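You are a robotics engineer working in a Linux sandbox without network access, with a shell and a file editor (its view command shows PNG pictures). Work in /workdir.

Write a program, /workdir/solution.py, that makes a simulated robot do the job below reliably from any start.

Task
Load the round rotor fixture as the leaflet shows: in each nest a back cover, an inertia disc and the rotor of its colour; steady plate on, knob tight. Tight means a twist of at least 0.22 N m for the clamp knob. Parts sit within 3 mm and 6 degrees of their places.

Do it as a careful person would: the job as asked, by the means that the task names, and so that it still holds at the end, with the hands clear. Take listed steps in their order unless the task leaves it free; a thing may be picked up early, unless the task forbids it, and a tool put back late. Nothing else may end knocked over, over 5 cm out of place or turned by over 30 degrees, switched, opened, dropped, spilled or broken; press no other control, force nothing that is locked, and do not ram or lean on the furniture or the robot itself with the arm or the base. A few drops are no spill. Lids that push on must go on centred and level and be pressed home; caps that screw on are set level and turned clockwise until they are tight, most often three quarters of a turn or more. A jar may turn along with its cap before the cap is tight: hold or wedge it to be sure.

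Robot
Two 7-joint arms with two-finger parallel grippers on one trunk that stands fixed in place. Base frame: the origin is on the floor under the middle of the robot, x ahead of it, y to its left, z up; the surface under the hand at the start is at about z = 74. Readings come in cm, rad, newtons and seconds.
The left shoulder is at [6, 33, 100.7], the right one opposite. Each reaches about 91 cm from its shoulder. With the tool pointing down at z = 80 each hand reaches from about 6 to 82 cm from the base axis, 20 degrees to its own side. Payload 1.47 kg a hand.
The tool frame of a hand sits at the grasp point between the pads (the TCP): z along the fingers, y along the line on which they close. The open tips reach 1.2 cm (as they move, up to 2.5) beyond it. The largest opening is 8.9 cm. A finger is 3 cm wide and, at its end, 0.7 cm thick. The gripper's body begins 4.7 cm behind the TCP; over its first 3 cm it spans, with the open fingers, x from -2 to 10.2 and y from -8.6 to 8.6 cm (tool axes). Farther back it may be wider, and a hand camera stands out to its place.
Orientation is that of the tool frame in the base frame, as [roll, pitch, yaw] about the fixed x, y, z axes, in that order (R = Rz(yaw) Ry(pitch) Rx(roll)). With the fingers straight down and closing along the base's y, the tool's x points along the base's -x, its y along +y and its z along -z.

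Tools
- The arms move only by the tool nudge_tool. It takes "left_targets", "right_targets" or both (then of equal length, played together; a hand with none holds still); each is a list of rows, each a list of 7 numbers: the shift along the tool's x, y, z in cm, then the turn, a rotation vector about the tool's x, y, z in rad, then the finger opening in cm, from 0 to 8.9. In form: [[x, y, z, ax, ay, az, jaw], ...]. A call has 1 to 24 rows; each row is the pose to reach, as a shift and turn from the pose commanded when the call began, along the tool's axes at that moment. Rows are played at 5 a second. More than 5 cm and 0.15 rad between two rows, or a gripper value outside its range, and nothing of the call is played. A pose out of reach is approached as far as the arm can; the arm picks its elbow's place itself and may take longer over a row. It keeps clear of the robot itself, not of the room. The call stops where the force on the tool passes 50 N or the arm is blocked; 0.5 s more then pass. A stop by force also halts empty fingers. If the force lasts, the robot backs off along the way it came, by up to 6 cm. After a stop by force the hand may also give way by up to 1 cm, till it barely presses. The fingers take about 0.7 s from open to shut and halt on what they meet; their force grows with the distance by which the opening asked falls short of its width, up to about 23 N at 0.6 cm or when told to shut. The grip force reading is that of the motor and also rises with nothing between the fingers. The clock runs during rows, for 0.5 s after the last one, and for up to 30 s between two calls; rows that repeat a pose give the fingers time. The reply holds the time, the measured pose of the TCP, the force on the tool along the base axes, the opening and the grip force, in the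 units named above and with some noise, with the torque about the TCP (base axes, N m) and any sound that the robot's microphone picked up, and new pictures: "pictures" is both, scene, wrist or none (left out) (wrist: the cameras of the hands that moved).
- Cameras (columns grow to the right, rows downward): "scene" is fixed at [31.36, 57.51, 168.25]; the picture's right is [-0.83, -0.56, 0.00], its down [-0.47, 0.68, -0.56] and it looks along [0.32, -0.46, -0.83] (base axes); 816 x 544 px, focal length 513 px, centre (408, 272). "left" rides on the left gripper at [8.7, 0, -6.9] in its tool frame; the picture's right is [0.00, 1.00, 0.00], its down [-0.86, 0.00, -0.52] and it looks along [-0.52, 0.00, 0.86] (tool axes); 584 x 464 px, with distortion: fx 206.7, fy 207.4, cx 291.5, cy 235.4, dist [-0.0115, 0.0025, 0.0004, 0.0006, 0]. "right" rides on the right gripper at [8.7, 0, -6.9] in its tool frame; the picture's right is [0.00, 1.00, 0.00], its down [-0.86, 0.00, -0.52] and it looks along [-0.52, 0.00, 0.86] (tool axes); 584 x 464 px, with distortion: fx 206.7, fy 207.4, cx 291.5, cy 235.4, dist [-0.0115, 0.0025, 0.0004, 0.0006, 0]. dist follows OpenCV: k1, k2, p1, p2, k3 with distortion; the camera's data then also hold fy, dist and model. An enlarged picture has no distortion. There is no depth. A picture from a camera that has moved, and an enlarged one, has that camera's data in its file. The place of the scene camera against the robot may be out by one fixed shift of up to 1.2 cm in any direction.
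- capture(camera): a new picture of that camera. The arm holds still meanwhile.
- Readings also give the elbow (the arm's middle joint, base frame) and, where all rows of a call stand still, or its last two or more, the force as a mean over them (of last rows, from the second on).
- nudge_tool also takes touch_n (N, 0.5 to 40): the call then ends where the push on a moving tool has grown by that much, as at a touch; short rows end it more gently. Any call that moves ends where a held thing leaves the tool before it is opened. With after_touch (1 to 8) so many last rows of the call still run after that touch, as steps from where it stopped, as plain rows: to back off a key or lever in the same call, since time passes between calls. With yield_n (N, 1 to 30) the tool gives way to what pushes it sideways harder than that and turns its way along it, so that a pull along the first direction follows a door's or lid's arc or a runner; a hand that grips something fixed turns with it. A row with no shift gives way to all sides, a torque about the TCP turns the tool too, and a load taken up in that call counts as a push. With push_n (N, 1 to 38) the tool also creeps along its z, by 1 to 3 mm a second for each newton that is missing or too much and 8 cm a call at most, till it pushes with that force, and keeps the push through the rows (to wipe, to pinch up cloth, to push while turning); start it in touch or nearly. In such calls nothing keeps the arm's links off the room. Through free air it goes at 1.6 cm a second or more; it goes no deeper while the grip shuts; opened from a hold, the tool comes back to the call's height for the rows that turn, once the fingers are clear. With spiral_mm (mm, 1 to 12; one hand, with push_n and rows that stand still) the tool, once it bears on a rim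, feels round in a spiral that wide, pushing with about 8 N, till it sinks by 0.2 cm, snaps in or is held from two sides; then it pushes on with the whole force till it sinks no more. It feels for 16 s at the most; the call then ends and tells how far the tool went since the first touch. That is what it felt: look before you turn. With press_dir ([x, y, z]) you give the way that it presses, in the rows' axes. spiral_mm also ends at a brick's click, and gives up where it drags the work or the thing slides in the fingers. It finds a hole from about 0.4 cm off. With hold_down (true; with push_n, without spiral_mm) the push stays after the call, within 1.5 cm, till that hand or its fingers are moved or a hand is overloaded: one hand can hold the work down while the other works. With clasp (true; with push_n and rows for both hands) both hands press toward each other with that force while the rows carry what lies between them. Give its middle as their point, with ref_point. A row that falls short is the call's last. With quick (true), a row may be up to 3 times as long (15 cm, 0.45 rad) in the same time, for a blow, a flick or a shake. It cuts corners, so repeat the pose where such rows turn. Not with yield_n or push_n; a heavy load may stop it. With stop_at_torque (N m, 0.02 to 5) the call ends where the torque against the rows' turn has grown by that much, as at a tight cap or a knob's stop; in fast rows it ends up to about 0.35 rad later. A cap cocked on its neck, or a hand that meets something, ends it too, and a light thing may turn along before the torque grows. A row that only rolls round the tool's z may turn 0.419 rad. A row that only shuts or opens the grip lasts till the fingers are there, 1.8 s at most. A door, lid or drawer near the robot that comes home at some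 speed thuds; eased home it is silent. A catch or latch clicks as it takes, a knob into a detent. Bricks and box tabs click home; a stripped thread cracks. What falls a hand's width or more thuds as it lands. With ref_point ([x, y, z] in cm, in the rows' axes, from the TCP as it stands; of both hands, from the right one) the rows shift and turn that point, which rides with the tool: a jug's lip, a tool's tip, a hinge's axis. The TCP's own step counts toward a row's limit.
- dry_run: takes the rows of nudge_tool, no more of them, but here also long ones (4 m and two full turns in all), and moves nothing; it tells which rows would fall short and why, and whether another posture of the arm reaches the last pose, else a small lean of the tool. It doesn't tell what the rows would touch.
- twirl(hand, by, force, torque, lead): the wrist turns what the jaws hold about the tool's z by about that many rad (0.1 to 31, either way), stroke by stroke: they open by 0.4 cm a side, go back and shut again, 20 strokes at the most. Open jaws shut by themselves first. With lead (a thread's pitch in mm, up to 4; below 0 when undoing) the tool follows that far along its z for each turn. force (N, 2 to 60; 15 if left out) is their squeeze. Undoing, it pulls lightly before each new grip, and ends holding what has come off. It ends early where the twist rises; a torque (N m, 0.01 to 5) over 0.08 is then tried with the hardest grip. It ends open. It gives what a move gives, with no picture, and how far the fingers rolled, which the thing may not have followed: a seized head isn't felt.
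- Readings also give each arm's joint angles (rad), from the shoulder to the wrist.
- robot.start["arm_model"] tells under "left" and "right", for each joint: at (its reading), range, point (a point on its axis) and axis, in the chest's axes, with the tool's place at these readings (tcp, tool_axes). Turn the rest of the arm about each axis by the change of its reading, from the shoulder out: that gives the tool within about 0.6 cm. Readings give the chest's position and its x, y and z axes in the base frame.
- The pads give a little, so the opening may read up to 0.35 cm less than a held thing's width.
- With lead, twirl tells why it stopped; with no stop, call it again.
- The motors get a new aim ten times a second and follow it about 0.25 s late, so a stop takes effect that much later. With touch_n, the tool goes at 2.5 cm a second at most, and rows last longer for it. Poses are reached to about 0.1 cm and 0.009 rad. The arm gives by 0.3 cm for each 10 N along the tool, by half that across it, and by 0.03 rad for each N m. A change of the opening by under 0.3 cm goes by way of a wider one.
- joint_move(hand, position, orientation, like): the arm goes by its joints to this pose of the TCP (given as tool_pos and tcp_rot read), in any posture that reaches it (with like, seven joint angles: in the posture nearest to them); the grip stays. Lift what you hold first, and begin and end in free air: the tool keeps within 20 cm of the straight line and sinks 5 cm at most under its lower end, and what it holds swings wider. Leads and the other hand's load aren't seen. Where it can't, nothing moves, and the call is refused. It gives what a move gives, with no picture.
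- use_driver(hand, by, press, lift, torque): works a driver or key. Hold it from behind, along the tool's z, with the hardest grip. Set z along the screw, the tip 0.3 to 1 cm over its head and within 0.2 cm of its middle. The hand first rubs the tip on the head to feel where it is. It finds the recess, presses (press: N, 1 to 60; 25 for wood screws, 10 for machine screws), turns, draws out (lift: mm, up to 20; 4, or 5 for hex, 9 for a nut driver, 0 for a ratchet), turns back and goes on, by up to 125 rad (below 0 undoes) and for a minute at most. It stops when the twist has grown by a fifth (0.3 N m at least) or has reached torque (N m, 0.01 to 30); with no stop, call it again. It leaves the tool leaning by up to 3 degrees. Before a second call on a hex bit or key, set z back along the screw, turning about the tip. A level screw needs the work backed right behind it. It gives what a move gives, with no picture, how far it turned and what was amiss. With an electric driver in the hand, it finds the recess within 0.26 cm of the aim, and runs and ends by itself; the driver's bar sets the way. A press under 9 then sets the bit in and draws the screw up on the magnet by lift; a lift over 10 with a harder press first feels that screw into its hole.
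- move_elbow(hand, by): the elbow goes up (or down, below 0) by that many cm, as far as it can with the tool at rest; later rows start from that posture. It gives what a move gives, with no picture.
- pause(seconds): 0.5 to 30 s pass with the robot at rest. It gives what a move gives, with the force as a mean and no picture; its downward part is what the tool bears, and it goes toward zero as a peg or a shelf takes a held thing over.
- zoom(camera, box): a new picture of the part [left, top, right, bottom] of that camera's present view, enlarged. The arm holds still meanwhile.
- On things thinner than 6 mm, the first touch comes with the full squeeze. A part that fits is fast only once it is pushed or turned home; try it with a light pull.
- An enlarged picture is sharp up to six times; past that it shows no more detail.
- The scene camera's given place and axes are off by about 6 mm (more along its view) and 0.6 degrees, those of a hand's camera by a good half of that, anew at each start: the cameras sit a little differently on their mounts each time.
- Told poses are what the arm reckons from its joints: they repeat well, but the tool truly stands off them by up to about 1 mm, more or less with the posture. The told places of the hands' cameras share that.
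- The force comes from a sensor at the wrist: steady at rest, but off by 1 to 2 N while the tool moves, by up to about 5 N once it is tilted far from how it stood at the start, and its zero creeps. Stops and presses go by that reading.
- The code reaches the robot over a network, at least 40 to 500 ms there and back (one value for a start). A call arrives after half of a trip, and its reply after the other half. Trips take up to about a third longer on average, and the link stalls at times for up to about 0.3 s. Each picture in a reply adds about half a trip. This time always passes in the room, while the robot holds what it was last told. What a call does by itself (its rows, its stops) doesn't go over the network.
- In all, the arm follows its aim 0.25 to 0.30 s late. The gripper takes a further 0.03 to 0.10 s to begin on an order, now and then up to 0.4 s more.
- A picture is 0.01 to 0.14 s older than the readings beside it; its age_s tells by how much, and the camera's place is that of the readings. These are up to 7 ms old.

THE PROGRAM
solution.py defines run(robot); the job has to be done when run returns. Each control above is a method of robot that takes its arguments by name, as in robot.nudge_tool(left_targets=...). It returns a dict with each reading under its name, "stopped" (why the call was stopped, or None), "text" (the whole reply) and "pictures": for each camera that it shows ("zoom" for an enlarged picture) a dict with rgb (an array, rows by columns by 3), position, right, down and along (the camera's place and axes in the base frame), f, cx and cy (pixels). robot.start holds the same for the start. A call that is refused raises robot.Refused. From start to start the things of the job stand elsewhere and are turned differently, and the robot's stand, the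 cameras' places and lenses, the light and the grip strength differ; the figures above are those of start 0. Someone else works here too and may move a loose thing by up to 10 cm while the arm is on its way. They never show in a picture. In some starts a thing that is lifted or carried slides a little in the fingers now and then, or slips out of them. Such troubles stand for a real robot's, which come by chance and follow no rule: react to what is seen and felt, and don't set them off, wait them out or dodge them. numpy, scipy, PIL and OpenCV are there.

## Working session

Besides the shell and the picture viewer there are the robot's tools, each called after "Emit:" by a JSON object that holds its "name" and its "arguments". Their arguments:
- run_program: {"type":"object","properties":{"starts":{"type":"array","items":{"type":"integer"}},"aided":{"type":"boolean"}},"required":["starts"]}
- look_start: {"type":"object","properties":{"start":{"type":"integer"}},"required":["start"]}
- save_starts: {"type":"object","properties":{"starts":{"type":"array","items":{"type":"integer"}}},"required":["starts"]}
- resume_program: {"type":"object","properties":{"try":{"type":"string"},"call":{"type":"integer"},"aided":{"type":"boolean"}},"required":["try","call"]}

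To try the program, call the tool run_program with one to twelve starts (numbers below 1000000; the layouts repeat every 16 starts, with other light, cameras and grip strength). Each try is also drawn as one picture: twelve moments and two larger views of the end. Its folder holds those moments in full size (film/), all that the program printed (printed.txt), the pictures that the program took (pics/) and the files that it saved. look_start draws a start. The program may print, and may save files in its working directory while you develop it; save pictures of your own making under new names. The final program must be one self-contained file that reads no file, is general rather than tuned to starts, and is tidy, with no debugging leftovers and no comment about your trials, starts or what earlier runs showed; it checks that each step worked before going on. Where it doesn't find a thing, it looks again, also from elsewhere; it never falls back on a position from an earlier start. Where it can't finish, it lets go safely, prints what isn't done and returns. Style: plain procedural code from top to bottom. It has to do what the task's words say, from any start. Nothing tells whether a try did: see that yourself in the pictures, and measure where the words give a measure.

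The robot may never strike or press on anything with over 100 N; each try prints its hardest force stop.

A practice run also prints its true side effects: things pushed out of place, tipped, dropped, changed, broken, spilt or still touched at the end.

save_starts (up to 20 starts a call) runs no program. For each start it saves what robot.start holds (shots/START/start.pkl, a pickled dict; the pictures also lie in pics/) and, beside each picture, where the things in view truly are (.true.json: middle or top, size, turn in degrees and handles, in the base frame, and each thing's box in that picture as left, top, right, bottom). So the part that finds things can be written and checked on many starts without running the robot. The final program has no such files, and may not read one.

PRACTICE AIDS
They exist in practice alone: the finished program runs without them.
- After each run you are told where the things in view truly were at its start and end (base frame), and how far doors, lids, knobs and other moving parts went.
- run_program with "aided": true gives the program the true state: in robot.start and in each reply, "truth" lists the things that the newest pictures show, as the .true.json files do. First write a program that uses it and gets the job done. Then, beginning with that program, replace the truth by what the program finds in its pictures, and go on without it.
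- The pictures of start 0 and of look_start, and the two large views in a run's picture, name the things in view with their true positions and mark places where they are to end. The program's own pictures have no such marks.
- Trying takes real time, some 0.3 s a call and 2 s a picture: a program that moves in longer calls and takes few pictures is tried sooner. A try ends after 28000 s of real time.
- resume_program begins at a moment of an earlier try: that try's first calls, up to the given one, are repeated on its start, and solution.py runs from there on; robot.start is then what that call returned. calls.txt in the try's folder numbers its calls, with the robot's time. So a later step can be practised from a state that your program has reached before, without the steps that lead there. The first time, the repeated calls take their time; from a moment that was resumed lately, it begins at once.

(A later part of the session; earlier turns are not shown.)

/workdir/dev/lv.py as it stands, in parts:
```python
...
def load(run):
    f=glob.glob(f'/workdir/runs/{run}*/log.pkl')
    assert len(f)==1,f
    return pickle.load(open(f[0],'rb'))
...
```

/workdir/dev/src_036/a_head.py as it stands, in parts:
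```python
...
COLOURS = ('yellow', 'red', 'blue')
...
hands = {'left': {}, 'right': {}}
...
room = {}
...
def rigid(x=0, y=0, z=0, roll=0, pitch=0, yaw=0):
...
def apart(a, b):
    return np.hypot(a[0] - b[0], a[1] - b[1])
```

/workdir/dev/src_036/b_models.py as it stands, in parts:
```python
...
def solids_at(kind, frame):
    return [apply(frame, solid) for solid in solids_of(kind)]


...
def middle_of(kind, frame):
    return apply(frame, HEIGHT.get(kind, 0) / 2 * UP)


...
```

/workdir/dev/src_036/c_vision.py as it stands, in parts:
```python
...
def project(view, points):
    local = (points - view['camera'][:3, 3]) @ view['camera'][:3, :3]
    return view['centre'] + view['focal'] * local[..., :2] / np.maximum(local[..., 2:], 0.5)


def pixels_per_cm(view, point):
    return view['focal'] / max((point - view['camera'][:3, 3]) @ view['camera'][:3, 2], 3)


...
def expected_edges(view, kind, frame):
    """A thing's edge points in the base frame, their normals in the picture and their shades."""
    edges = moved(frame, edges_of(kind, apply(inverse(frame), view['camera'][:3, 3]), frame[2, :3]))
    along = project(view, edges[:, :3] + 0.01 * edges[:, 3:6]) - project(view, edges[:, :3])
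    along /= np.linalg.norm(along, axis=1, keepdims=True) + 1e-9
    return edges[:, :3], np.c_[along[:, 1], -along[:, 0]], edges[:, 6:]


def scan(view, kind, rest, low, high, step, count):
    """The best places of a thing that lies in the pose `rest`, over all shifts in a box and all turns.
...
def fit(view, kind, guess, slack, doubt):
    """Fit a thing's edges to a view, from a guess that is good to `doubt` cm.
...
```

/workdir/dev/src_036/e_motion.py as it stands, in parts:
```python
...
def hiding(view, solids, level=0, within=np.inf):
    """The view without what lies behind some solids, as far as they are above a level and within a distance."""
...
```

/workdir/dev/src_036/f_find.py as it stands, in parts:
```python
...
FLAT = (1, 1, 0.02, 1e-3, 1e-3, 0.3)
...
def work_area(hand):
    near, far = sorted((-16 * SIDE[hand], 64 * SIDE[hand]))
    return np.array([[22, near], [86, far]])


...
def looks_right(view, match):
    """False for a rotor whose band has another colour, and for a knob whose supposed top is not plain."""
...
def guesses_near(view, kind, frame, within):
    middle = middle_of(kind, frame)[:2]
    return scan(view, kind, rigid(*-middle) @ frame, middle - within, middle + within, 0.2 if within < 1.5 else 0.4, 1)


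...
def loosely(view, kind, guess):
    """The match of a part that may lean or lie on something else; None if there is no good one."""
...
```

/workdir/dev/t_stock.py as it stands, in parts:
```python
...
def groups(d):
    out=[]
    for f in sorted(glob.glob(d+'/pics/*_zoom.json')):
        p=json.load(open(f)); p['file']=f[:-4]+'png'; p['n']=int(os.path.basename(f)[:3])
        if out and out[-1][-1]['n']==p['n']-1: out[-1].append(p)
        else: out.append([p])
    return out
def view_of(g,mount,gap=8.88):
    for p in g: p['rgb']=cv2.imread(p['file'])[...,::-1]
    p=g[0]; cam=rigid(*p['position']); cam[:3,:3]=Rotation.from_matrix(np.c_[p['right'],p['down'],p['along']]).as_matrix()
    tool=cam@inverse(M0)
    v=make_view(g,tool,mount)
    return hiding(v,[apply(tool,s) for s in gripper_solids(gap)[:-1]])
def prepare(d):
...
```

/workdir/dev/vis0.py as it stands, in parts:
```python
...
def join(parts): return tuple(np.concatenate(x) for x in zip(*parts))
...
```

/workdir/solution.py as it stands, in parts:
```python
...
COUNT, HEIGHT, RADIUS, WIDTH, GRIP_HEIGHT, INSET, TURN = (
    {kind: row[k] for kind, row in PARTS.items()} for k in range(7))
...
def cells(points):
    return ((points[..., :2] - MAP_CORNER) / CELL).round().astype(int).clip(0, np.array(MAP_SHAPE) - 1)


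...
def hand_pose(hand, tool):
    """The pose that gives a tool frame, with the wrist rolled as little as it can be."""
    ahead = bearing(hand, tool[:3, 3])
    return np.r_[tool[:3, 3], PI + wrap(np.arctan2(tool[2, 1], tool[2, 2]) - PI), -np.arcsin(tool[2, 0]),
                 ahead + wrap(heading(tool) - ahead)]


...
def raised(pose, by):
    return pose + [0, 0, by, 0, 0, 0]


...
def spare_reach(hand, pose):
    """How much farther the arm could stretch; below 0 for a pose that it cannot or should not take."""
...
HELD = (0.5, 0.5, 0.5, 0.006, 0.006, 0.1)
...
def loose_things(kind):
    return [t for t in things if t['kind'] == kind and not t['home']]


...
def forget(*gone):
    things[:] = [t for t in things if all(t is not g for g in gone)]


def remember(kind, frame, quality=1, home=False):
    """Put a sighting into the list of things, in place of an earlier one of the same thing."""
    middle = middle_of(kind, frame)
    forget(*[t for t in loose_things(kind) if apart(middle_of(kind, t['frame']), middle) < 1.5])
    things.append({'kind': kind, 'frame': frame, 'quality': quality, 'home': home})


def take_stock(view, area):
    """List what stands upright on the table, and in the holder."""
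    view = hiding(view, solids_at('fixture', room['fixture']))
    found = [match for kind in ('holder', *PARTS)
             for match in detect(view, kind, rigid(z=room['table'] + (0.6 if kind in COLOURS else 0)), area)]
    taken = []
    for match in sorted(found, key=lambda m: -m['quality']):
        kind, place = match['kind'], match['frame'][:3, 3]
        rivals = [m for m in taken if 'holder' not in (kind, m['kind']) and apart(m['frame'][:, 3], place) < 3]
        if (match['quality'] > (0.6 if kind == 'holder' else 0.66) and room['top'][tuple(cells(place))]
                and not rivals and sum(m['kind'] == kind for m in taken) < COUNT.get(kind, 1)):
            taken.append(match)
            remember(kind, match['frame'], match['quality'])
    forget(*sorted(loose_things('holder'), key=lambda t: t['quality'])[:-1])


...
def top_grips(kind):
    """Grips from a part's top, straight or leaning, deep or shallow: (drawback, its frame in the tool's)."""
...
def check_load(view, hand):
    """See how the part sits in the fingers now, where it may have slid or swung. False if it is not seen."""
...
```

```bash
cd /workdir && python3 - <<'E'
import sys; sys.argv=['x']
exec(open('dev/t_stock.py').read().split("if __name__")[0])
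for d in ['runs/037_start121','runs/038_start122','runs/038_start127','runs/038_start123']:
    print(d)
    for g in groups(d)[:12]: print('  ',[p['n'] for p in g],g[0]['position'],g[0]['f'])
E
```

```text
runs/037_start121
   [9, 10] [48.85, 40.66, 124.91] 604.4
   [12, 13, 14, 15] [48.85, 40.66, 124.91] 606.5
   [19, 20, 21, 22, 23, 24] [48.96, -40.73, 125.0] 605.0
   [28] [59.5, -24.42, 101.76] 814.8
   [32] [58.81, -4.77, 106.84] 627.7
   [35] [58.31, -3.96, 106.81] 626.0
   [39] [48.46, -0.05, 104.59] 656.6
   [46] [61.89, 14.82, 101.58] 814.8
   [49] [58.77, -4.52, 106.69] 624.5
   [53] [58.1, -5.35, 106.69] 626.4
   [57] [47.88, -7.98, 104.51] 661.2
   [64] [68.21, 34.71, 88.39] 860.3
runs/038_start122
   [9, 10, 11, 12, 13] [49.01, 40.87, 124.88] 604.4
   [15] [49.01, 40.87, 124.88] 609.6
   [19, 20, 21, 22, 23, 24] [49.06, -40.61, 125.03] 605.0
   [28] [63.85, -8.35, 101.8] 814.8
   [32] [59.37, 10.75, 106.9] 626.0
   [35] [58.77, 11.48, 106.92] 630.1
   [39] [47.4, 11.75, 104.68] 671.1
   [47] [58.08, 30.7, 101.61] 817.4
   [50] [59.33, 10.97, 106.76] 628.0
   [54] [58.88, 10.14, 106.69] 624.5
   [58] [49.49, 5.29, 104.51] 656.6
   [65] [64.07, 55.33, 88.51] 885.5
runs/038_start127
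   [9, 10] [48.94, 40.47, 124.89] 604.4
   [12, 13, 14, 15] [48.94, 40.47, 124.89] 606.5
   [19, 20, 21, 22, 23, 24] [48.94, -40.72, 125.06] 605.0
   [28] [59.26, -24.17, 101.74] 821.8
   [32] [58.53, -4.55, 106.82] 627.7
   [35] [57.9, -3.65, 106.85] 626.0
   [39] [48.11, 0.2, 104.68] 661.2
   [46] [61.6, 15.08, 101.59] 817.4
   [49] [58.42, -4.41, 106.67] 626.4
   [53] [57.84, -5.06, 106.69] 626.4
   [57] [47.62, -7.75, 104.4] 655.6
   [64] [68.18, 42.81, 88.34] 926.4
runs/038_start123
   [8, 9, 10, 11, 12, 13] [49.01, 40.75, 124.92] 604.7
   [17, 18, 19, 20, 21, 22] [48.9, -40.56, 124.93] 605.0
   [26] [61.62, -19.28, 101.68] 814.8
   [30] [59.78, 0.3, 106.81] 621.9
   [33] [59.25, 1.12, 106.88] 624.5
   [37] [49.13, 4.42, 104.55] 655.4
   [44] [61.47, 20.15, 101.65] 814.8
   [48] [59.84, 0.56, 106.72] 621.9
   [52] [59.16, -0.32, 106.76] 626.0
   [56] [49.23, -3.67, 104.59] 656.6
   [63] [65.35, 40.23, 88.31] 872.6
   [71] [74.35, 0.73, 87.88] 644.6
```

```bash
cd /workdir && python3 - <<'E'
s=open('dev/t_stock.py').read()
s=s.replace("if out and out[-1][-1]['n']==p['n']-1:","if out and np.linalg.norm(np.subtract(out[-1][-1]['position'],p['position']))<0.05:")
s=s.replace("if __name__","""NAMES={'cover':'cover','disc':'disc','red':'red','yellow':'yellow','blue':'blue','plate':'plate','knob':'knob'}
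def truth(d):
    n=d.split('start')[-1]; out=[]
    for cam in ('scene','left','right'):
        for t in json.load(open(f'shots/{n}/pics/000_{cam}.true.json'))['things']:
            k=next((k for k in NAMES if k in t['name'].split()),None)
            if k and not any(k==o[0] and apart(np.array(o[1]),np.array(t['centre']))<1 for o in out): out.append((k,t['centre'],t['yaw']))
    return out
if __name__""")
open('dev/t_stock.py','w').write(s)
E
rm -f /tmp/cal_037_start121.pkl /tmp/cal_038_start12[2467].pkl /tmp/cal_038_start125.pkl /tmp/cal_037_start11*.pkl /tmp/cal_037_start120.pkl
cat > dev/t_stock2.py <<'E'
import sys
args=sys.argv[1:]
exec(open('/workdir/dev/t_stock.py').read().split("if __name__")[0])
for d in args:
    prepare(d); row=[]
    for k,c,yaw in sorted(truth(d)):
        if k not in ('cover','disc')+COLOURS: continue
        h='left' if k in ('cover','disc') else 'right'
        v=hiding(hands[h]['overview'],solids_at('fixture',room['fixture']))
        fr=rigid(c[0],c[1],room['table']+(0.6 if k in COLOURS else 0),yaw=np.radians(yaw)*(k=='cover'))
        ms=[fit(v,k,g,FLAT,0.3) for g in guesses_near(v,k,fr,0.7)]
        m=ms[0] if ms else {'quality':0}
        row.append('%s(%.0f,%.0f)%.2f%s'%(k[0:3],c[0],c[1],m['quality'],'' if ms and looks_right(v,m) else '!'))
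    print(os.path.basename(d)[9:],' '.join(row),flush=True)
E
export OMP_NUM_THREADS=1; (python3 dev/t_stock2.py runs/037_start11[2-9] > /tmp/o1 2>&1 &  python3 dev/t_stock2.py runs/037_start12* runs/038_start1* > /tmp/o2 2>&1; wait); cat /tmp/o1 /tmp/o2
```

```text
112 blu(65,-28)0.82 cov(56,33)1.00 cov(61,43)0.99 cov(67,22)1.00 dis(34,33)0.99 dis(59,18)0.97 dis(73,-3)0.90 red(65,-34)0.71 yel(65,-22)0.80
113 blu(67,-35)0.83 cov(39,40)0.97 cov(42,14)0.88 cov(57,14)0.88 dis(40,4)0.75 dis(63,38)0.99 dis(68,21)0.88 red(66,-41)0.77 yel(69,-29)0.88
114 blu(71,-30)0.86 cov(57,15)0.71 cov(61,42)0.84 cov(62,27)0.71 dis(68,14)0.50 dis(72,31)0.66 dis(77,7)0.64 red(70,-36)0.79 yel(72,-24)0.83
115 blu(69,-28)0.83 cov(43,19)0.77 cov(49,32)0.84 cov(53,20)0.79 dis(42,6)0.66 dis(64,21)0.49 dis(64,39)0.82 red(70,-34)0.79 yel(68,-22)0.77
116 blu(70,-28)0.82 cov(52,43)0.88 cov(52,18)0.83 cov(68,27)0.71 dis(54,33)0.82 dis(64,18)0.66 dis(72,18)0.82 red(70,-34)0.77 yel(70,-22)0.89
117 blu(67,-23)0.77 cov(52,20)0.83 cov(52,32)0.84 cov(54,45)0.94 dis(37,35)0.86 dis(67,19)0.62 dis(73,28)0.67 red(69,-28)0.74 yel(66,-17)0.81
118 blu(75,-33)0.86 cov(54,13)0.83 cov(55,24)0.94 cov(72,38)0.92 dis(49,39)0.90 dis(66,27)0.89 dis(68,15)0.74 red(74,-39)0.80 yel(76,-27)0.91
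119 blu(65,-32)0.76 cov(54,9)0.88 cov(64,31)1.00 cov(64,9)0.91 dis(42,28)1.00 dis(66,21)0.90 dis(74,12)0.91 red(67,-38)0.80 yel(63,-27)0.71
120 blu(58,93)0.00! blu(74,-30)0.79 cov(52,14)0.88 cov(59,32)1.00 cov(66,14)0.86 dis(46,-11)0.75 dis(74,25)0.89 dis(77,34)0.97 red(64,93)0.00! red(76,-35)0.88 yel(58,98)0.00! yel(72,-24)0.79
121 blu(63,-28)0.79 cov(46,22)0.96 cov(59,35)0.98 cov(68,16)0.93 dis(34,23)0.98 dis(57,12)0.85 dis(69,26)0.93 red(64,-33)0.68 yel(62,-22)0.78
122 blu(62,-20)0.91 cov(52,30)0.96 cov(56,51)1.00 cov(72,31)0.93 dis(45,52)0.99 dis(61,29)0.99 dis(73,20)0.84 red(60,-26)0.77 yel(64,-14)0.86
123 blu(62,-25)0.76 cov(50,23)0.74 cov(56,38)0.95 cov(73,22)0.95 dis(60,21)0.80 dis(65,29)0.85 dis(65,40)0.86 red(61,-31)0.67 yel(63,-19)0.79
124 blu(70,-22)0.83 cov(42,18)0.72 cov(51,43)0.66 cov(53,24)0.80 dis(62,25)0.74 dis(64,35)0.83 dis(74,12)0.72 red(67,-27)0.80 yel(72,-16)0.88
125 blu(65,-19)0.85 cov(48,49)0.88 cov(52,26)0.79 cov(58,38)0.87 dis(45,37)0.83 dis(57,48)0.86 dis(70,30)0.73 red(63,-25)0.85 yel(67,-13)0.89
126 blu(64,-29)0.71 cov(44,18)0.80 cov(60,22)0.75 cov(65,42)0.93 dis(61,33)0.80 dis(69,20)0.70 dis(76,-3)0.40 red(66,-35)0.86 yel(62,-23)0.73
127 blu(70,-30)0.82 cov(58,20)0.79 cov(60,39)0.89 cov(71,29)0.89 dis(43,16)0.72 dis(50,33)0.83 dis(76,12)0.73 red(71,-36)0.85 yel(68,-25)0.74
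```

```bash
cd /workdir && cat > dev/t_stock3.py <<'E'
import sys
args=sys.argv[1:]
exec(open('/workdir/dev/t_stock.py').read().split("if __name__")[0])
d=args[0]; kind=args[1]; lo,hi=int(args[2]),int(args[3]); HANDS=args[4]
G=prepare(d)
c,yaw=[(c,y) for k,c,y in truth(d) if k==kind][0]
fr=rigid(c[0],c[1],room['table']+0.6)
ims=[]
for g,h in zip([G[1]]+[g for g in G if lo<=g[0]['n']<=hi],'r'+HANDS):
    h={'l':'left','r':'right'}[h]
    v=view_of(g,hands[h]['mount'])
    gs=guesses_near(v,kind,fr,0.7)
    ms=[fit(v,kind,x,FLAT,0.3) for x in gs]
    area=np.array(c[:2])+[[-16],[16]]
    rough=[apart(x[:,3],fr[:,3]) for x in scan(v,kind,rigid(z=room['table']+0.6),*(work_area(h) if len(g)>4 else area),0.5,7)]
    lm=[loosely(v,kind,x) for x in guesses_near(v,kind,rigid(c[0],c[1],room['table']+0.4),0.7)]
    print(g[0]['n'],h,len(g),'px/cm %.1f'%pixels_per_cm(v,fr[:3,3]),[(round(m['quality'],2),round(m['support']),looks_right(v,m),round(apart(m['frame'][:,3],fr[:,3]),2)) for m in ms],'rough',np.round(rough,1),'loose',[(round(m['quality'],2),round(m['support'])) if m else None for m in lm],flush=True)
    if ms:
        im=v['image'].clip(0,255).astype(np.uint8).copy(); im[v['hidden']>0]//=3
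        S=4; u0=project(v,middle_of(kind,fr)); x0,y0=(u0-[60,60]).astype(int).clip(0)
        im=cv2.resize(im[y0:y0+120,x0:x0+120],None,fx=S,fy=S,interpolation=cv2.INTER_CUBIC) if im[y0:y0+120,x0:x0+120].size else None
        if im is not None:
            for u in project(v,expected_edges(v,kind,ms[0]['frame'])[0]): cv2.circle(im,tuple(((u-[x0,y0]+.5)*S).astype(int).tolist()),2,(255,0,255),-1)
            for u in ms[0]['seen']: cv2.circle(im,tuple(((u-[x0,y0]+.5)*S).astype(int).tolist()),2,(0,255,0),-1)
            ims.append(cv2.resize(im,(480,480)))
cv2.imwrite('/tmp/a.png',np.hstack(ims[:4])[...,::-1])
E
python3 dev/t_stock3.py runs/038_start123 red 213 273 rrlrrrr
```

```text
17 right 6 px/cm 12.6 [(np.float64(0.67), 31, True, np.float64(0.08))] rough [12.1  0.1 29.3 23.6 30.7 11.8 34.7] loose [(np.float64(0.76), 40)]
213 right 4 px/cm 19.0 [] rough [14.3 17.4 15.9] loose []
221 right 6 px/cm 12.5 [(np.float64(0.67), 31, True, np.float64(0.06))] rough [ 0.1 34.3 30.1 26.4 29.  11.8 23.7] loose [(np.float64(0.65), 29)]
231 left 6 px/cm 7.6 [] rough [29.8 44.4 33.6 39.2 36.3 39.6 44. ] loose []
242 right 4 px/cm 16.1 [(np.float64(0.78), 26, True, np.float64(0.06))] rough [ 7.4  0.7 18.2  5.8  7. ] loose [(np.float64(0.78), 26)]
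251 right 4 px/cm 58.9 [] rough [15.  13.4] loose []
259 right 4 px/cm 15.4 [] rough [18.5 15.8] loose []
268 right 6 px/cm 13.5 [(np.float64(0.86), 52, True, np.float64(0.01))] rough [33.5  0.1 30.5 27.2 37.9 21.  35.6] loose [(np.float64(0.85), 50)]
```

View /tmp/a.png

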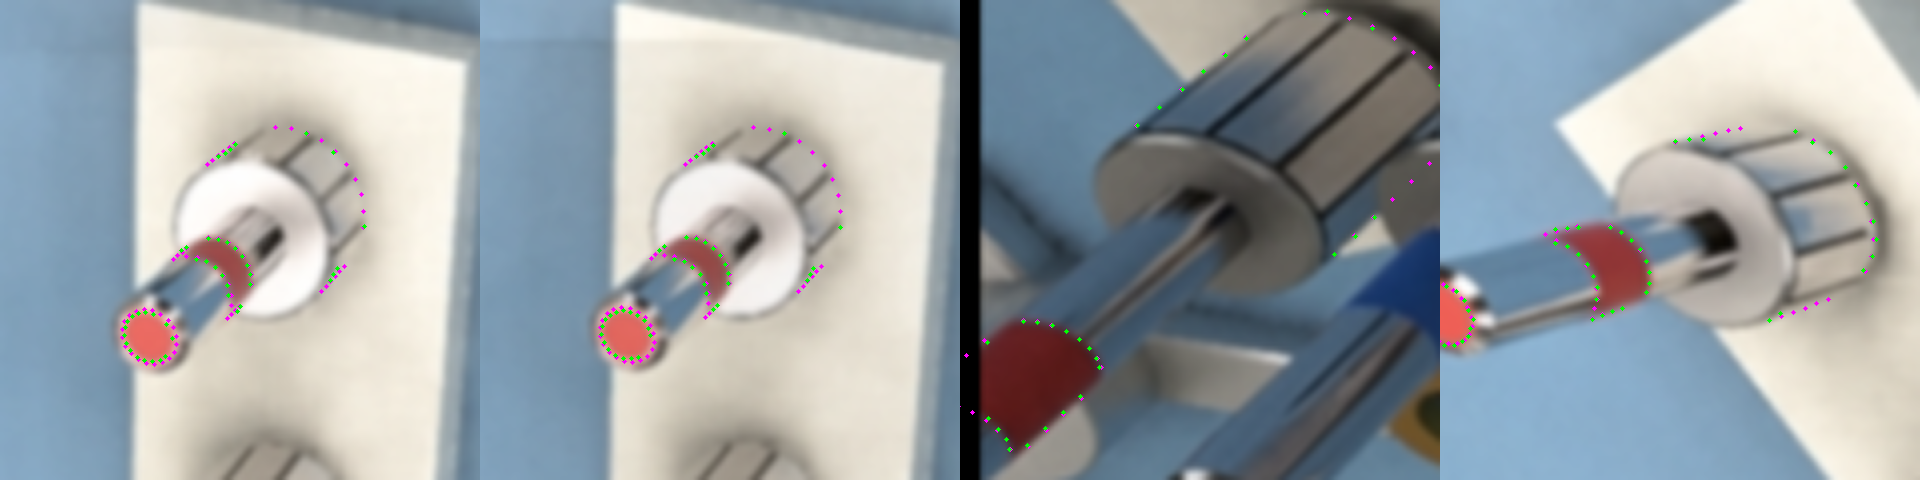

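```bash
cd /workdir && python3 - <<'E'
from PIL import Image
fs=['runs/037_start119/pics/208_zoom.png','runs/037_start119/pics/227_zoom.png','runs/038_start127/pics/178_zoom.png','runs/038_start127/pics/195_zoom.png']
M=Image.new('RGB',(4*480,380))
for i,f in enumerate(fs):
    im=Image.open(f).convert('RGB').point(lambda v:255*(v/255)**0.6); im.thumbnail((480,380)); M.paste(im,(480*i,0))
M.save('/tmp/a.png')
E
cat runs/038_start127/pics/17[78]_zoom.json runs/038_start127/pics/195_zoom.json; echo; sed -n 247,300p solution.py; sed -n 1032,1186p solution.py
```

```text
{"position": [62.67, -10.2, 91.09], "right": [0.0066, -1.0, 0.0033], "down": [-0.9366, -0.005, 0.3503], "along": [-0.3503, -0.0054, -0.9366], "f": 782.7, "cx": 299.9, "cy": 92.4, "age_s": 0.043}{"position": [55.08, -19.53, 89.61], "right": [-1.0, -0.0023, -0.0061], "down": [-0.0051, 0.8578, 0.514], "along": [0.0041, 0.514, -0.8578], "f": 789.1, "cx": 301.7, "cy": 108.3, "age_s": 0.036}
# The room that things and hands take up: convex solids, each given by points on its surface.

def block(x0, x1, y0, y1, z0, z1):
    axes = [np.linspace(a, b, int(np.ceil(abs(b - a))) + 1) for a, b in ((x0, x1), (y0, y1), (z0, z1))]
    points = np.stack(np.meshgrid(*axes), axis=-1).reshape(-1, 3)
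    return points[((points == points.min(0)) | (points == points.max(0))).any(1)]


def drum(radius, low, high):
    rim = arc(0 * UP, radius, EITHER, max(10, int(7 * radius)))[:, :3]
    return np.concatenate([rim + z * UP for z in np.linspace(low, high, int(high - low) + 2)])


def solids_of(kind):
    if kind in COLOURS:
        return [drum(0.6, 0, 12.5), drum(1.43, STUB_LENGTH, CORE_TOP[kind])]
    if kind == 'plate':
        arm = [block(1, 6, -0.75, 0.75, 0, 0.75), drum(1.4, 0, 0.75) + [NEST_RADIUS, 0, 0]]
        return [drum(1.65, 0, 2.2)] + [apply(rigid(yaw=k * 2 * PI / 3), s) for k in range(3) for s in arm]
    if kind == 'fixture':
        ribs = [apply(rigid(yaw=k * 2 * PI / 3) @ rigid(NEST_RADIUS) @ rigid(yaw=side * PI / 2),
                      block(2.93, 3.43, -2, 2, 0, 0.5)) for k in range(3) for side in range(4)]
        return ribs + [block(-11.5, 11.5, -11.5, 11.5, -PLATTER_HEIGHT, -1.6), drum(10.9, -1.6, 0),
                       drum(1, 0, POST_SHOULDER), drum(0.5, POST_SHOULDER, STUD_TOP)]
    return {'cover': [block(-2.85, 2.85, -2.85, 2.85, 0, 1.8)], 'disc': [drum(2.1, 0, 1.4)],
            'knob': [drum(1.9, 0, 2.4)], 'holder': [block(-9, 9, -3, 3, 0, 2.9)]}[kind]


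def solids_at(kind, frame):
    return [apply(frame, solid) for solid in solids_of(kind)]


def points_at(kind, frame):
    return np.concatenate(solids_at(kind, frame))


def rests(kind):
    """A part's frames when it lies about the origin of a level surface: upright, on its side, upside down."""
    if kind == 'plate':
        return [rigid()]
    on_side = rigid(z=RADIUS[kind], pitch=PI / 2) @ rigid(z=-HEIGHT[kind] / 2, yaw=-TURN[kind])
    if kind in COLOURS:
        return [on_side]
    return [rigid(), on_side] + ([] if kind == 'disc' else [turned_over(kind)])


def middle_of(kind, frame):
    return apply(frame, HEIGHT.get(kind, 0) / 2 * UP)


def tip_depth(gap):
    """How far the fingertips reach beyond the TCP."""
    return np.sqrt(5.5 ** 2 - (gap / 2 - 0.904) ** 2) - 2.944

def home_frame(fixture, kind, nest):
    if kind in ('plate', 'knob'):
        return fixture @ rigid(z=POST_SHOULDER + (HEIGHT['plate'] if kind == 'knob' else 0))
    height = {'cover': 0, 'disc': 1.3}.get(kind, 0.4)
    return fixture @ rigid(yaw=nest * 2 * PI / 3) @ rigid(NEST_RADIUS, 0, height)


def alike(kind, frame):
    """The frames in which a part looks as it does in this one."""
    period = SYMMETRY.get(kind, (PI / 12,))[0]
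    return [frame @ rigid(yaw=k * period) for k in range(round(2 * PI / period))]


def top_grips(kind):
    """Grips from a part's top, straight or leaning, deep or shallow: (drawback, its frame in the tool's)."""
    grips = []
    for tilt, shallow in product((0, 0.18, 0.36), (0, 0.35)):
        inset = min(INSET[kind] + 2 * np.sin(tilt), 0.9)
        tips = rigid(*upright(0, 0, GRIP_HEIGHT[kind] + shallow, TURN[kind], tilt))
        grips.append((8 * tilt + 12 * shallow, inverse(tips @ rigid(inset, 0, -tip_depth(WIDTH[kind])))))
    return grips


def side_grips(kind):
    """Grips from the side or from below for a part that has fallen over, stopping short of its far side and end.

    A rotor is taken by its core, where it is balanced, or else by its shaft or by the stub under its core.
    """
    if kind == 'plate':
        return []
    grips = []
    tilts = [0.6, 0.78, 0.96, 1.2, 1.39, PI / 2] + [PI - tilt for tilt in (1.39, 1.2, 0.96, 0.78, 0.6, 0.36, 0.18, 0)]
    for tilt, way, (side, end) in product(tilts, (1, -1), ((0.3, 0.2), (0.8, 0.2), (1.15, 0.2), (0.3, 1.1))):
        tool = rigid(*upright(0, 0, 0, 0, way * tilt))
        tips = apply(tool, [[x, 0, tip_depth(WIDTH[kind])] for x in (-1.6, 1.6)])
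        x = way * (RADIUS[kind] - side - (way * tips[:, 0]).max())
        if kind not in COLOURS:
            places = [(0, end - tips[:, 2].min() if tilt <= PI / 2 else HEIGHT[kind] - end - tips[:, 2].max())]
        else:
            core = (STUB_LENGTH + CORE_TOP[kind] - np.cos(tilt)) / 2 + 0.2 - end - tips[:, 2].mean()
            shaft = GRIP_HEIGHT[kind] + end - tips[:, 2].min()
            stub = STUB_LENGTH - 0.25 - tips[:, 2].max()
            places = [(0, core)] * (side < 1 and tilt < 2.7) + [(3, shaft)] * (tilt < 1.6)
            places += [(8, stub)] * (1.5 < tilt < 2.4 and side < 1 and end < 1)
        for drawback, z in places:
            grip = inverse(rigid(yaw=TURN[kind]) @ rigid(x, 0, z) @ tool)
            grips.append((drawback + 3 * (side + end) + abs(tilt - 0.9), grip))
    return grips


def width(kind, grip):
    """How wide a part is where a grip holds it."""
    height = apply(inverse(grip), 2 * UP)[2]
    if kind not in COLOURS or height > CORE_TOP[kind]:
        return WIDTH[kind]
    return 2 * RADIUS[kind] if height > 1.4 else STUB_WIDTH


def best_pose(hand, kind, frames, grip, heights, rise):
    """Of the hand's poses that hold a part in one of some frames, the easiest: (cost, pose, frame)."""
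    body = np.concatenate(gripper_solids(width(kind, grip) + 1.2))
    best = (np.inf, None, None)
    for frame in frames:
        pose = hand_pose(hand, frame @ inverse(grip))
        spare = min(spare_reach(hand, pose), spare_reach(hand, raised(pose, rise)))
        if spare > 0:
            tight, roomy = (clearance(h, arm_points(hand, pose, body)) for h in heights)
            cost = 0.3 * (pose[5] - bearing(hand, pose)) ** 2 + 4 * abs(pose[3] - PI)
            cost += 2 * (roomy < 0) + max(0, 3 - spare) / 2
            cost += 5 * sum(np.linalg.norm((pose - bad) * [1, 1, 1, 5, 5, 5]) < 2 for bad in room['bad poses'])
            if tight > -0.15 and cost < best[0]:
                best = (cost, pose, frame)
    return best


def margins(without=None):
    heights = height_map(without)
    return widened(heights, 0.25), widened(heights, 1.25)


def approach(kind):
    """How far above its place a part is lined up."""
    return {'cover': 1.8, 'disc': 1.8, 'plate': STUD_TOP - POST_SHOULDER + 1.3, 'knob': 3.2}.get(kind, 6.8)


def ways_to_lay(kind, grip, margin):
    """How a part can be laid on the table from a grip, as near to upright as that allows:
    the number of further regrips that it will need, and its frames."""
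    body = np.concatenate(gripper_solids(width(kind, grip) + 1.2))
    for regrips, rest in enumerate(rests(kind)):
        frames = [frame for frame in (rest, rest @ rigid(yaw=PI))
                  if -(frame @ inverse(grip))[2, 2] > np.cos(STEEPEST)
                  and apply(frame @ inverse(grip), body)[:, 2].min() > margin]
        if frames:
            return regrips, frames
    return np.inf, []


def fit_to_insert(kind, grip):
    """Whether a grip will do to put a part home. The camera must not see a rotor from its end."""
    if kind in COLOURS:
        return grip[0, 2] < 0.45
    return -grip[2, 2] > (0.999 if kind == 'knob' else 0.9)


def ways_to_take(thing, nest, heights):
    """Each way to take a part up: (cost, hand, its pose, grip, whether the part can go straight home)."""
    kind = thing['kind']
    rise = max(6, approach(kind) + 2)
    ways = []
    for grips in (top_grips, side_grips):
        for hand, (drawback, grip) in product(hands, grips(kind)):
            cost, pose, _ = best_pose(hand, kind, alike(kind, thing['frame']), grip, heights, rise)
            if pose is None:
                continue
            homes = alike(kind, home_frame(hands[hand]['fixture'], kind, nest))
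            onward = best_pose(hand, kind, homes, grip, heights, approach(kind) + 0.5)[0]
            direct = onward < np.inf and fit_to_insert(kind, grip)
            cost += drawback - 0.05 * pose[1] * SIDE[hand]
            cost += onward if direct else REGRIP * (1 + ways_to_lay(kind, grip, 0.15)[0])
            if cost < np.inf:
                ways.append((cost, hand, pose, grip, direct))
        if ways:
            break
    return ways


def resting_place(hand, nest):
    """A free spot for the held part, if possible one from which it gets on well toward a given nest.

    A rotor that is held from its top can only go back to where it stood.
    """
    load = hands[hand]['load']
    kind = load['kind']
    regrips, layings = ways_to_lay(kind, load['frame'], -0.1)
    heights = margins()
    taken = widened(np.where(room['top'], height_map(), 200).astype(np.float32), 3)
    outline = np.concatenate(solids_of(kind))
    spots = sorted(product(range(34, 70, 4), range(-48, 49, 4)),
                   key=lambda spot: apart(spot, hands[hand]['aim']) + apart(spot, room['fixture'][:, 3]) / 2)
    free = []
    for spot in spots:
        frames = [rigid(*spot, room['table'], yaw=k * PI / 6) @ laying for k in range(12) for laying in layings]
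        frames = [frame for frame in frames if clearance(taken, apply(frame, outline)) > -0.3]
        cost, _, frame = best_pose(hand, kind, frames, load['frame'], heights, approach(kind) + 1.5)
        if cost < 1.5:
            free.append(frame)
            if nest is None or any(way[0] < REGRIP * (regrips + 0.5)
                                   for way in ways_to_take({'kind': kind, 'frame': frame}, nest, heights)):
                return frame
    return free[0] if free else load['origin']


# Handling a part
```

View /tmp/a.png

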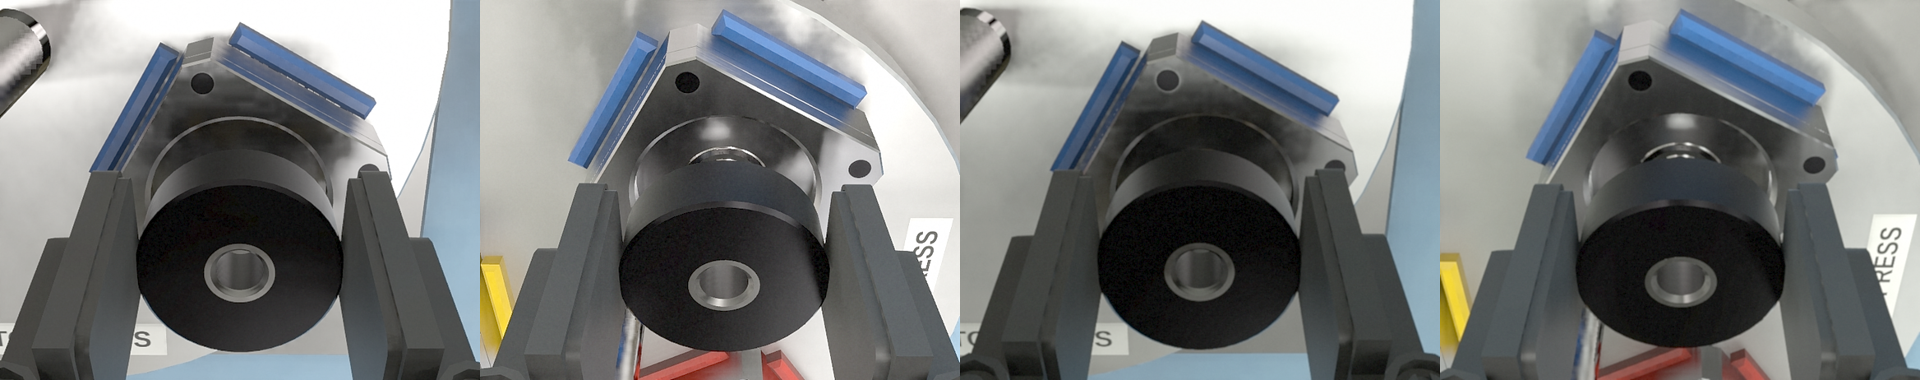

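```bash
cd /workdir && cat > /tmp/t4.py <<'E'
import sys
exec(open('/workdir/dev/t_stock.py').read().split("if __name__")[0])
for d,n in (('runs/037_start119',208),('runs/038_start127',178)):
    G=prepare(d); g=[g for g in G if g[0]['n']==n][0]
    for h in hands:
        v=view_of(g,hands[h]['mount'],4.1)
        pose=hand_pose(h,v['tool'])
        print(d,h,pose,'spare',spare_reach(h,pose),spare_reach(h,raised(pose,-1.8)))
    h='left'; v=view_of(g,hands[h]['mount'],4.1)
    for dr,grip in top_grips('disc')[2:4]:
        hands[h]['load']={'kind':'disc','frame':grip,'width':4.2}
        print('  q',fit(v,'disc',v['tool']@grip,HELD,0.3)['quality'],check_load(v,h),hands[h]['load']['frame'][:3,3],grip[:3,3])
E
python3 /tmp/t4.py; sed -n 511,583p solution.py
```

```text
def shoulder(hand):
    return np.array([6, 33 * SIDE[hand], 0]) + readings['chest position']


def bearing(hand, point):
    away = point[:2] - shoulder(hand)[:2]
    return np.arctan2(away[1], away[0])


def hand_pose(hand, tool):
    """The pose that gives a tool frame, with the wrist rolled as little as it can be."""
    ahead = bearing(hand, tool[:3, 3])
    return np.r_[tool[:3, 3], PI + wrap(np.arctan2(tool[2, 1], tool[2, 2]) - PI), -np.arcsin(tool[2, 0]),
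                 ahead + wrap(heading(tool) - ahead)]


def upright(x, y, z, yaw, tilt=0):
    return np.array([x, y, z, PI, -tilt, yaw])


def raised(pose, by):
    return pose + [0, 0, by, 0, 0, 0]


def wrist(hand, pose):
    """The middle of the wrist, which stands off the tool's axis on the side of the shoulder."""
    axis = rigid(*pose)[:3, 2]
    flange = pose[:3] - 24.7 * axis
    aside = shoulder(hand) - flange
    aside -= (aside @ axis) * axis
    return flange + 7.6 * aside / np.linalg.norm(aside)


def wrist_bend(hand, pose, joint):
    """The sine of the angle by which the tool points below the line of the forearm, with the elbow up."""
    line_out = joint - shoulder(hand)
    length = np.linalg.norm(line_out)
    corner = np.arccos(min(1, (length ** 2 + FOREARM ** 2 - UPPER_ARM ** 2) / (2 * length * FOREARM)))
    dip = corner + 0.22 - np.arcsin(line_out[2] / length)
    return -rigid(*pose)[:3, 2] @ (np.sin(dip) * toward(bearing(hand, joint)) + np.cos(dip) * UP)


def spare_reach(hand, pose):
    """How much farther the arm could stretch; below 0 for a pose that it cannot or should not take."""
    joint = wrist(hand, pose)
    length = np.linalg.norm(joint - shoulder(hand))
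    lean = np.arccos(-np.cos(pose[3]) * np.cos(pose[4]))
    roll = abs(pose[5] - bearing(hand, joint))
    return min(64.2 - length, length - 22, 20 * (2.78 - 0.2 * lean - roll), 100 * (STEEPEST - lean),
               20 * (wrist_bend(hand, pose, joint) - 0.15),
               pose[1] * SIDE[hand] + 22, pose[0] - 26, joint[1] * SIDE[hand] + 20, joint[0] - 14)


def arm_points(hand, pose, body):
    """Points that ride with the tool, together with the underside of the wrist, in the base frame."""
    return np.r_[apply(rigid(*pose), body), wrist(hand, pose) + WRIST]


def headroom(hand, pose, wanted):
    """How much of a wanted lift stays within reach."""
    while wanted > 0 and spare_reach(hand, raised(pose, wanted)) < 0:
        wanted -= 0.5
    return max(wanted, 0)


def between(start, end, step, turn):
    roll, pitch, yaw = abs(end - start)[3:]
    count = max(np.linalg.norm((end - start)[:3]) / step, np.hypot(roll + yaw, pitch) / turn, 1)
    return np.linspace(start, end, int(np.ceil(count - 1e-6)) + 1)[1:]

Traceback (most recent call last):
  File "/tmp/t4.py", line 7, in <module>
    pose=hand_pose(h,v['tool'])
  File "<string>", line 524, in hand_pose
  File "<string>", line 518, in bearing
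  File "<string>", line 514, in shoulder
KeyError: 'chest position'
```

```bash
cd /workdir && sed -i "s/^for d,n in/readings['chest position']=np.array([0,0,100.7])\nfor d,n in/" /tmp/t4.py && python3 /tmp/t4.py; python3 -c "
import pickle
for s in (119,127):
    print(pickle.load(open(f'shots/{s}/start.pkl','rb'))['chest position'])"
```

```text
runs/037_start119 left [ 60.56 -15.16  82.79   3.14  -0.18   0.01] spare 1.9962888015960232 2.126673745055932
runs/037_start119 right [ 60.56 -15.16  82.79   3.14  -0.18   0.01] spare 8.242842293857324 7.538649814464371
  q 0.7974683544303798 True [-0.99  0.05  3.05] [-0.91 -0.    2.97]
  q 0.7974683544303798 True [-0.99  0.05  3.05] [-0.97 -0.    3.31]
runs/038_start127 left [ 55.42 -10.28  82.69   3.14  -0.19   0.01] spare 9.176202551332004 9.31851324288845
runs/038_start127 right [ 55.42 -10.28  82.69   3.14  -0.19   0.01] spare 7.607933183399272 6.846350713240337
  q 0.810126582278481 True [-0.96  0.04  3.07] [-0.91 -0.    2.97]
  q 0.810126582278481 True [-0.96  0.04  3.07] [-0.97 -0.    3.31]
[-0.01, 0.01, 100.67]
[0.0, 0.0, 100.69]
```

```bash
cd /workdir && cat dev/build.sh; ls src; grep -n "take_stock\|'left' if kind in" src/*.py; python3 - <<'E'
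import glob
def rep(a,b):
    fs=[f for f in glob.glob('/workdir/src/*.py') if a in open(f).read()]
    assert len(fs)==1,(a,fs)
    s=open(fs[0]).read(); assert s.count(a)==1; open(fs[0],'w').write(s.replace(a,b))
rep('''    """List what stands upright on the table, and in the holder."""''','''    """List what stands upright on the table, and in the holder. Gives the sightings too doubtful to be listed."""''')
rep('''    taken = []
    for match in sorted(found''','''    taken, doubts = [], []
    for match in sorted(found''')
rep('''        if (match['quality'] > (0.6 if kind == 'holder' else 0.66) and room['top'][tuple(cells(place))]
                and not rivals and sum(m['kind'] == kind for m in taken) < COUNT.get(kind, 1)):
            taken.append(match)
            remember(kind, match['frame'], match['quality'])
    forget(*sorted(loose_things('holder'), key=lambda t: t['quality'])[:-1])
''','''        if room['top'][tuple(cells(place))] and not rivals and sum(m['kind'] == kind for m in taken) < COUNT.get(kind, 1):
            taken.append(match)
            if match['quality'] > (0.6 if kind == 'holder' else 0.66):
                remember(kind, match['frame'], match['quality'])
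            else:
                doubts.append(match)
    forget(*sorted(loose_things('holder'), key=lambda t: t['quality'])[:-1])
    return doubts
''')
E
grep -n -B3 -A12 "take_stock(view, area)$" src/*.py | head -60; grep -n -A28 "^def load_part" src/*.py; grep -n -B8 -A4 "take_stock(state" src/*.py; awk '{ if (length($0)>m) m=length($0) } END {print m}' solution.py
```

```text
#!/bin/bash
cd /workdir
if [ "$1" = final ]; then cat src/[a-y]_*.py | grep -v '#DBG' > solution.py; else cat src/[a-z]_*.py > solution.py; fi
python3 -c "import ast;ast.parse(open('solution.py').read())" && wc -l solution.py
a_head.py
b_models.py
c_vision.py
d_space.py
e_motion.py
f_find.py
g_task.py
z_debug.py
src/f_find.py:169:def take_stock(view, area):
src/f_find.py:260:        take_stock(view, area)
src/g_task.py:429:    hand = 'left' if kind in ('cover', 'disc') else 'right'
src/g_task.py:476:        take_stock(state['overview'], work_area(hand))
src/f_find.py-257-        if not travel(robot, hand, pose):
src/f_find.py-258-            continue
src/f_find.py-259-        view = overview(robot, hand, area)
src/f_find.py:260:        take_stock(view, area)
src/f_find.py-261-        fresh = hunt(view, kind, area) if missing(kind) else []
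src/f_find.py-262-        leads += fresh
src/f_find.py-263-        for match in fresh[:4]:
src/f_find.py-264-            show(view, 'hunt ' + kind, [match], match['frame'])  #DBG
src/f_find.py-265-            if missing(kind) and sum(lead['support'] for lead in leads if spread(lead, match) < 1.2) > 45:
src/f_find.py-266-                leads = [lead for lead in leads if spread(lead, match) >= 1.2]
src/f_find.py-267-                confirm(robot, hand, kind, match['frame'])
src/f_find.py-268-        if not missing(kind):
src/f_find.py-269-            return
src/g_task.py:428:def load_part(robot, kind, nest):
src/g_task.py-429-    hand = 'left' if kind in ('cover', 'disc') else 'right'
src/g_task.py-430-    dead_ends = 0
src/g_task.py-431-    for _ in range(20):
src/g_task.py-432-        if missing(kind):
src/g_task.py-433-            search(robot, kind, hand)
src/g_task.py-434-        ways = [(cost - urgency(thing), *way, thing) for thing in loose_things(kind)
src/g_task.py-435-                for cost, *way in ways_to_take(thing, nest, margins(thing))]
src/g_task.py-436-        if not ways:
src/g_task.py-437-            dead_ends += 1
src/g_task.py-438-            if dead_ends > 2:
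src/g_task.py-439-                raise RuntimeError('no hand can take a part up' if loose_things(kind) else 'a part was not found')
src/g_task.py-440-            forget(*loose_things(kind))
src/g_task.py-441-            continue
src/g_task.py-442-        _, hand, pose, grip, direct, thing = min(ways, key=lambda way: way[0])
src/g_task.py-443-        checkpoint()  #DBG
src/g_task.py-444-        say('=== plan', kind, nest, hand, pose, 'direct', direct, 'cost %.1f' % (_ + urgency(thing)), 'theta %.2f' % np.arccos(-grip[2, 2]))  #DBG
src/g_task.py-445-        if pick(robot, hand, thing, pose, grip):
src/g_task.py-446-            if not direct:
src/g_task.py-447-                set_down(robot, hand, nest)
src/g_task.py-448-            elif put_home(robot, hand, nest):
src/g_task.py-449-                return
src/g_task.py-450-    raise RuntimeError('a part would not go in')
src/g_task.py-451-
src/g_task.py-452-
src/g_task.py-453-# The job
src/g_task.py-454-
src/g_task.py-455-def get_ready(robot):
src/g_task.py-456-    note(robot.start)
src/g_task.py-468-            state['overview'] = overview(robot, hand, work_area(hand))
src/g_task.py-469-    map_table([state['overview'] for state in hands.values()])
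src/g_task.py-470-    for hand in ('right', 'left'):
src/g_task.py-471-        calibrate(robot, hand)
src/g_task.py-472-    room['fixture'] = hands['left']['fixture']
src/g_task.py-473-    room['table'] = np.mean([state['fixture'][2, 3] for state in hands.values()]) - PLATTER_HEIGHT
src/g_task.py-474-    map_table([state['overview'] for state in hands.values()])
src/g_task.py-475-    for hand, state in hands.items():
src/g_task.py:476:        take_stock(state['overview'], work_area(hand))
src/g_task.py-477-
src/g_task.py-478-
src/g_task.py-479-def stand_clear(robot):
src/g_task.py-480-    for hand in sorted(hands, key=lambda h: hands[h]['aim'][2]):
119Traceback (most recent call last):
  File "<stdin>", line 10, in <module>
  File "<stdin>", line 4, in rep
AssertionError: ("        if (match['quality'] > (0.6 if kind == 'holder' else 0.66) and room['top'][tuple(cells(place))]\n                and not rivals and sum(m['kind'] == kind for m in taken) < COUNT.get(kind, 1)):\n            taken.append(match)\n            remember(kind, match['frame'], match['quality'])\n    forget(*sorted(loose_things('holder'), key=lambda t: t['quality'])[:-1])\n", [])
```

```bash
cd /workdir && sed -n 167,190p src/f_find.py; sed -n 245,256p src/f_find.py; cat src/z_debug.py | head -70
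```

```text
def take_stock(view, area):
    """List what stands upright on the table, and in the holder. Gives the sightings too doubtful to be listed."""
    view = hiding(view, solids_at('fixture', room['fixture']))
    found = [match for kind in ('holder', *PARTS)
             for match in detect(view, kind, rigid(z=room['table'] + (0.6 if kind in COLOURS else 0)), area)]
    taken, doubts = [], []
    for match in sorted(found, key=lambda m: -m['quality']):
        kind, place = match['kind'], match['frame'][:3, 3]
        rivals = [m for m in taken if 'holder' not in (kind, m['kind']) and apart(m['frame'][:, 3], place) < 3]
        if (match['quality'] > (0.6 if kind == 'holder' else 0.66) and room['top'][tuple(cells(place))]
                and not rivals and sum(m['kind'] == kind for m in taken) < COUNT.get(kind, 1)):
            taken.append(match)
            remember(kind, match['frame'], match['quality'])
            say('  seen', kind, place, '%.0f' % np.degrees(heading(match['frame'])), 'q %.2f' % match['quality'])  #DBG
    forget(*sorted(loose_things('holder'), key=lambda t: t['quality'])[:-1])


def is_new(view, match):
    """False for a match that is only another sight of a listed part, or that lies under the table."""
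    middle = middle_of(match['kind'], match['frame'])
    twins = [middle_of(t['kind'], t['frame']) for t in things if t['kind'] == match['kind']]
    gaps = [apart(project(view, middle), project(view, twin)) / pixels_per_cm(view, middle) for twin in twins]


def search(robot, kind, first):
    """Look below a hand, then at the table and the fixture from many sides, till no part of a kind is missing."""
    other = 'right' if first == 'left' else 'left'
    below, centre = np.r_[hands[first]['aim'][:2], room['fixture'][2, 3]], room['fixture'][:3, 3]
    near = [(first, viewpoint(first, point, 22, *way), point[:2] + [[-16], [16]])
            for point, way in zip((below, below, centre, centre), ROUND_VIEWS[1::2] + ROUND_VIEWS[::2])]
    wide = [(hand, lookout(hand, index), work_area(hand)) for index in range(len(LOOKOUTS)) for hand in (first, other)]
    leads = []
    for hand, pose, area in near[:1] + wide[:2] + near[1:] + wide[2:]:
        set_jaws(robot, hand, 8.9)


import pickle, time, traceback
np.set_printoptions(precision=3, suppress=True, linewidth=200)
VIEWS = []
JOINTS = []
TRUTH = [None]
TRACE = open('trace.txt', 'w')
def say(*a):
    print('%.0f' % readings.get('time', 0), *a, file=TRACE, flush=True)
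def log_view(hand, pictures, tool):
    import copy
    pictures = [dict(p, rgb=cv2.imencode('.jpg', p['rgb'], [cv2.IMWRITE_JPEG_QUALITY, 97, cv2.IMWRITE_JPEG_SAMPLING_FACTOR, cv2.IMWRITE_JPEG_SAMPLING_FACTOR_444])[1]) for p in pictures]
    entry = dict(hand=hand, pics=pictures, tool=tool, mount=hands[hand]['mount'], gap=hands[hand]['gap'], load=copy.deepcopy(hands[hand]['load']),
                 things=copy.deepcopy(things), time=readings['time'], fixture=room.get('fixture'), table=room['table'], shows=[], n=len(VIEWS), truth=TRUTH[0])
    VIEWS.append(entry)
    return entry
def show(view, tag, matches, guess):
    for m in matches:
        view['log']['shows'].append((tag, m and m['kind'], m and m['frame'], guess, m and m['quality']))
        if m is None:
            say('  #%d' % view['log']['n'], tag, 'NOT FOUND'); continue
        f = nearest_alike(m['kind'], m['frame'], guess); d = inverse(guess) @ f
        err = ''
        if view['log']['truth'] and m['kind'] in HEIGHT:
            mid = apply(f, HEIGHT[m['kind']] / 2 * UP)
            word = {'cover': 'cover', 'disc': 'disc', 'knob': 'knob', 'plate': 'plate'}.get(m['kind'], m['kind'])
            c = [np.array(t['centre']) for t in view['log']['truth'] if word in t['name'] and 'centre' in t]
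            if c: err = 'ERR %s' % (mid - min(c, key=lambda p: np.linalg.norm(p - mid))).round(2)
        say('  #%d' % view['log']['n'], tag, 'q %.2f' % m['quality'], 'at', f[:3, 3].round(2), 'off', d[:3, 3].round(2), Rotation.from_matrix(d[:3, :3]).as_rotvec(), err)
plain_run = run
CALLS = [0]
STATES = {}
def checkpoint():
    import copy
    STATES[CALLS[0]] = copy.deepcopy(dict(hands={h: {k: v for k, v in s.items() if k not in ('overview', 'lens')} for h, s in hands.items()}, things=things))
    say('checkpoint', CALLS[0])
class Spy:
    def __init__(self, robot): self.r = robot
    def __getattr__(self, name):
        f = getattr(self.r, name)
        if name in ('start', 'Refused'): return f
        def g(**k):
            CALLS[0] += 1
            reply = f(**k)
            if name == 'zoom': TRUTH[0] = reply.get('truth')
            return reply
        return g
def run(robot):
    try:
        plain_run(Spy(robot))
    except Exception:
        traceback.print_exc(); traceback.print_exc(file=TRACE)
    pickle.dump(dict(views=VIEWS, room=room, things=things, states=STATES, joints=JOINTS, lens={h: s.get('lens') for h, s in hands.items()}), open('log.pkl', 'wb'))
    TRACE.close()
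    T = open('trace.txt').read().split('\n')
    print(len(VIEWS), 'views;', sum('=== plan' in l for l in T), 'plans;', sum('press' in l for l in T), 'presses;', sum('STOP' in l for l in T), 'stops;', sum('NOT FOUND' in l for l in T), 'not found')
```

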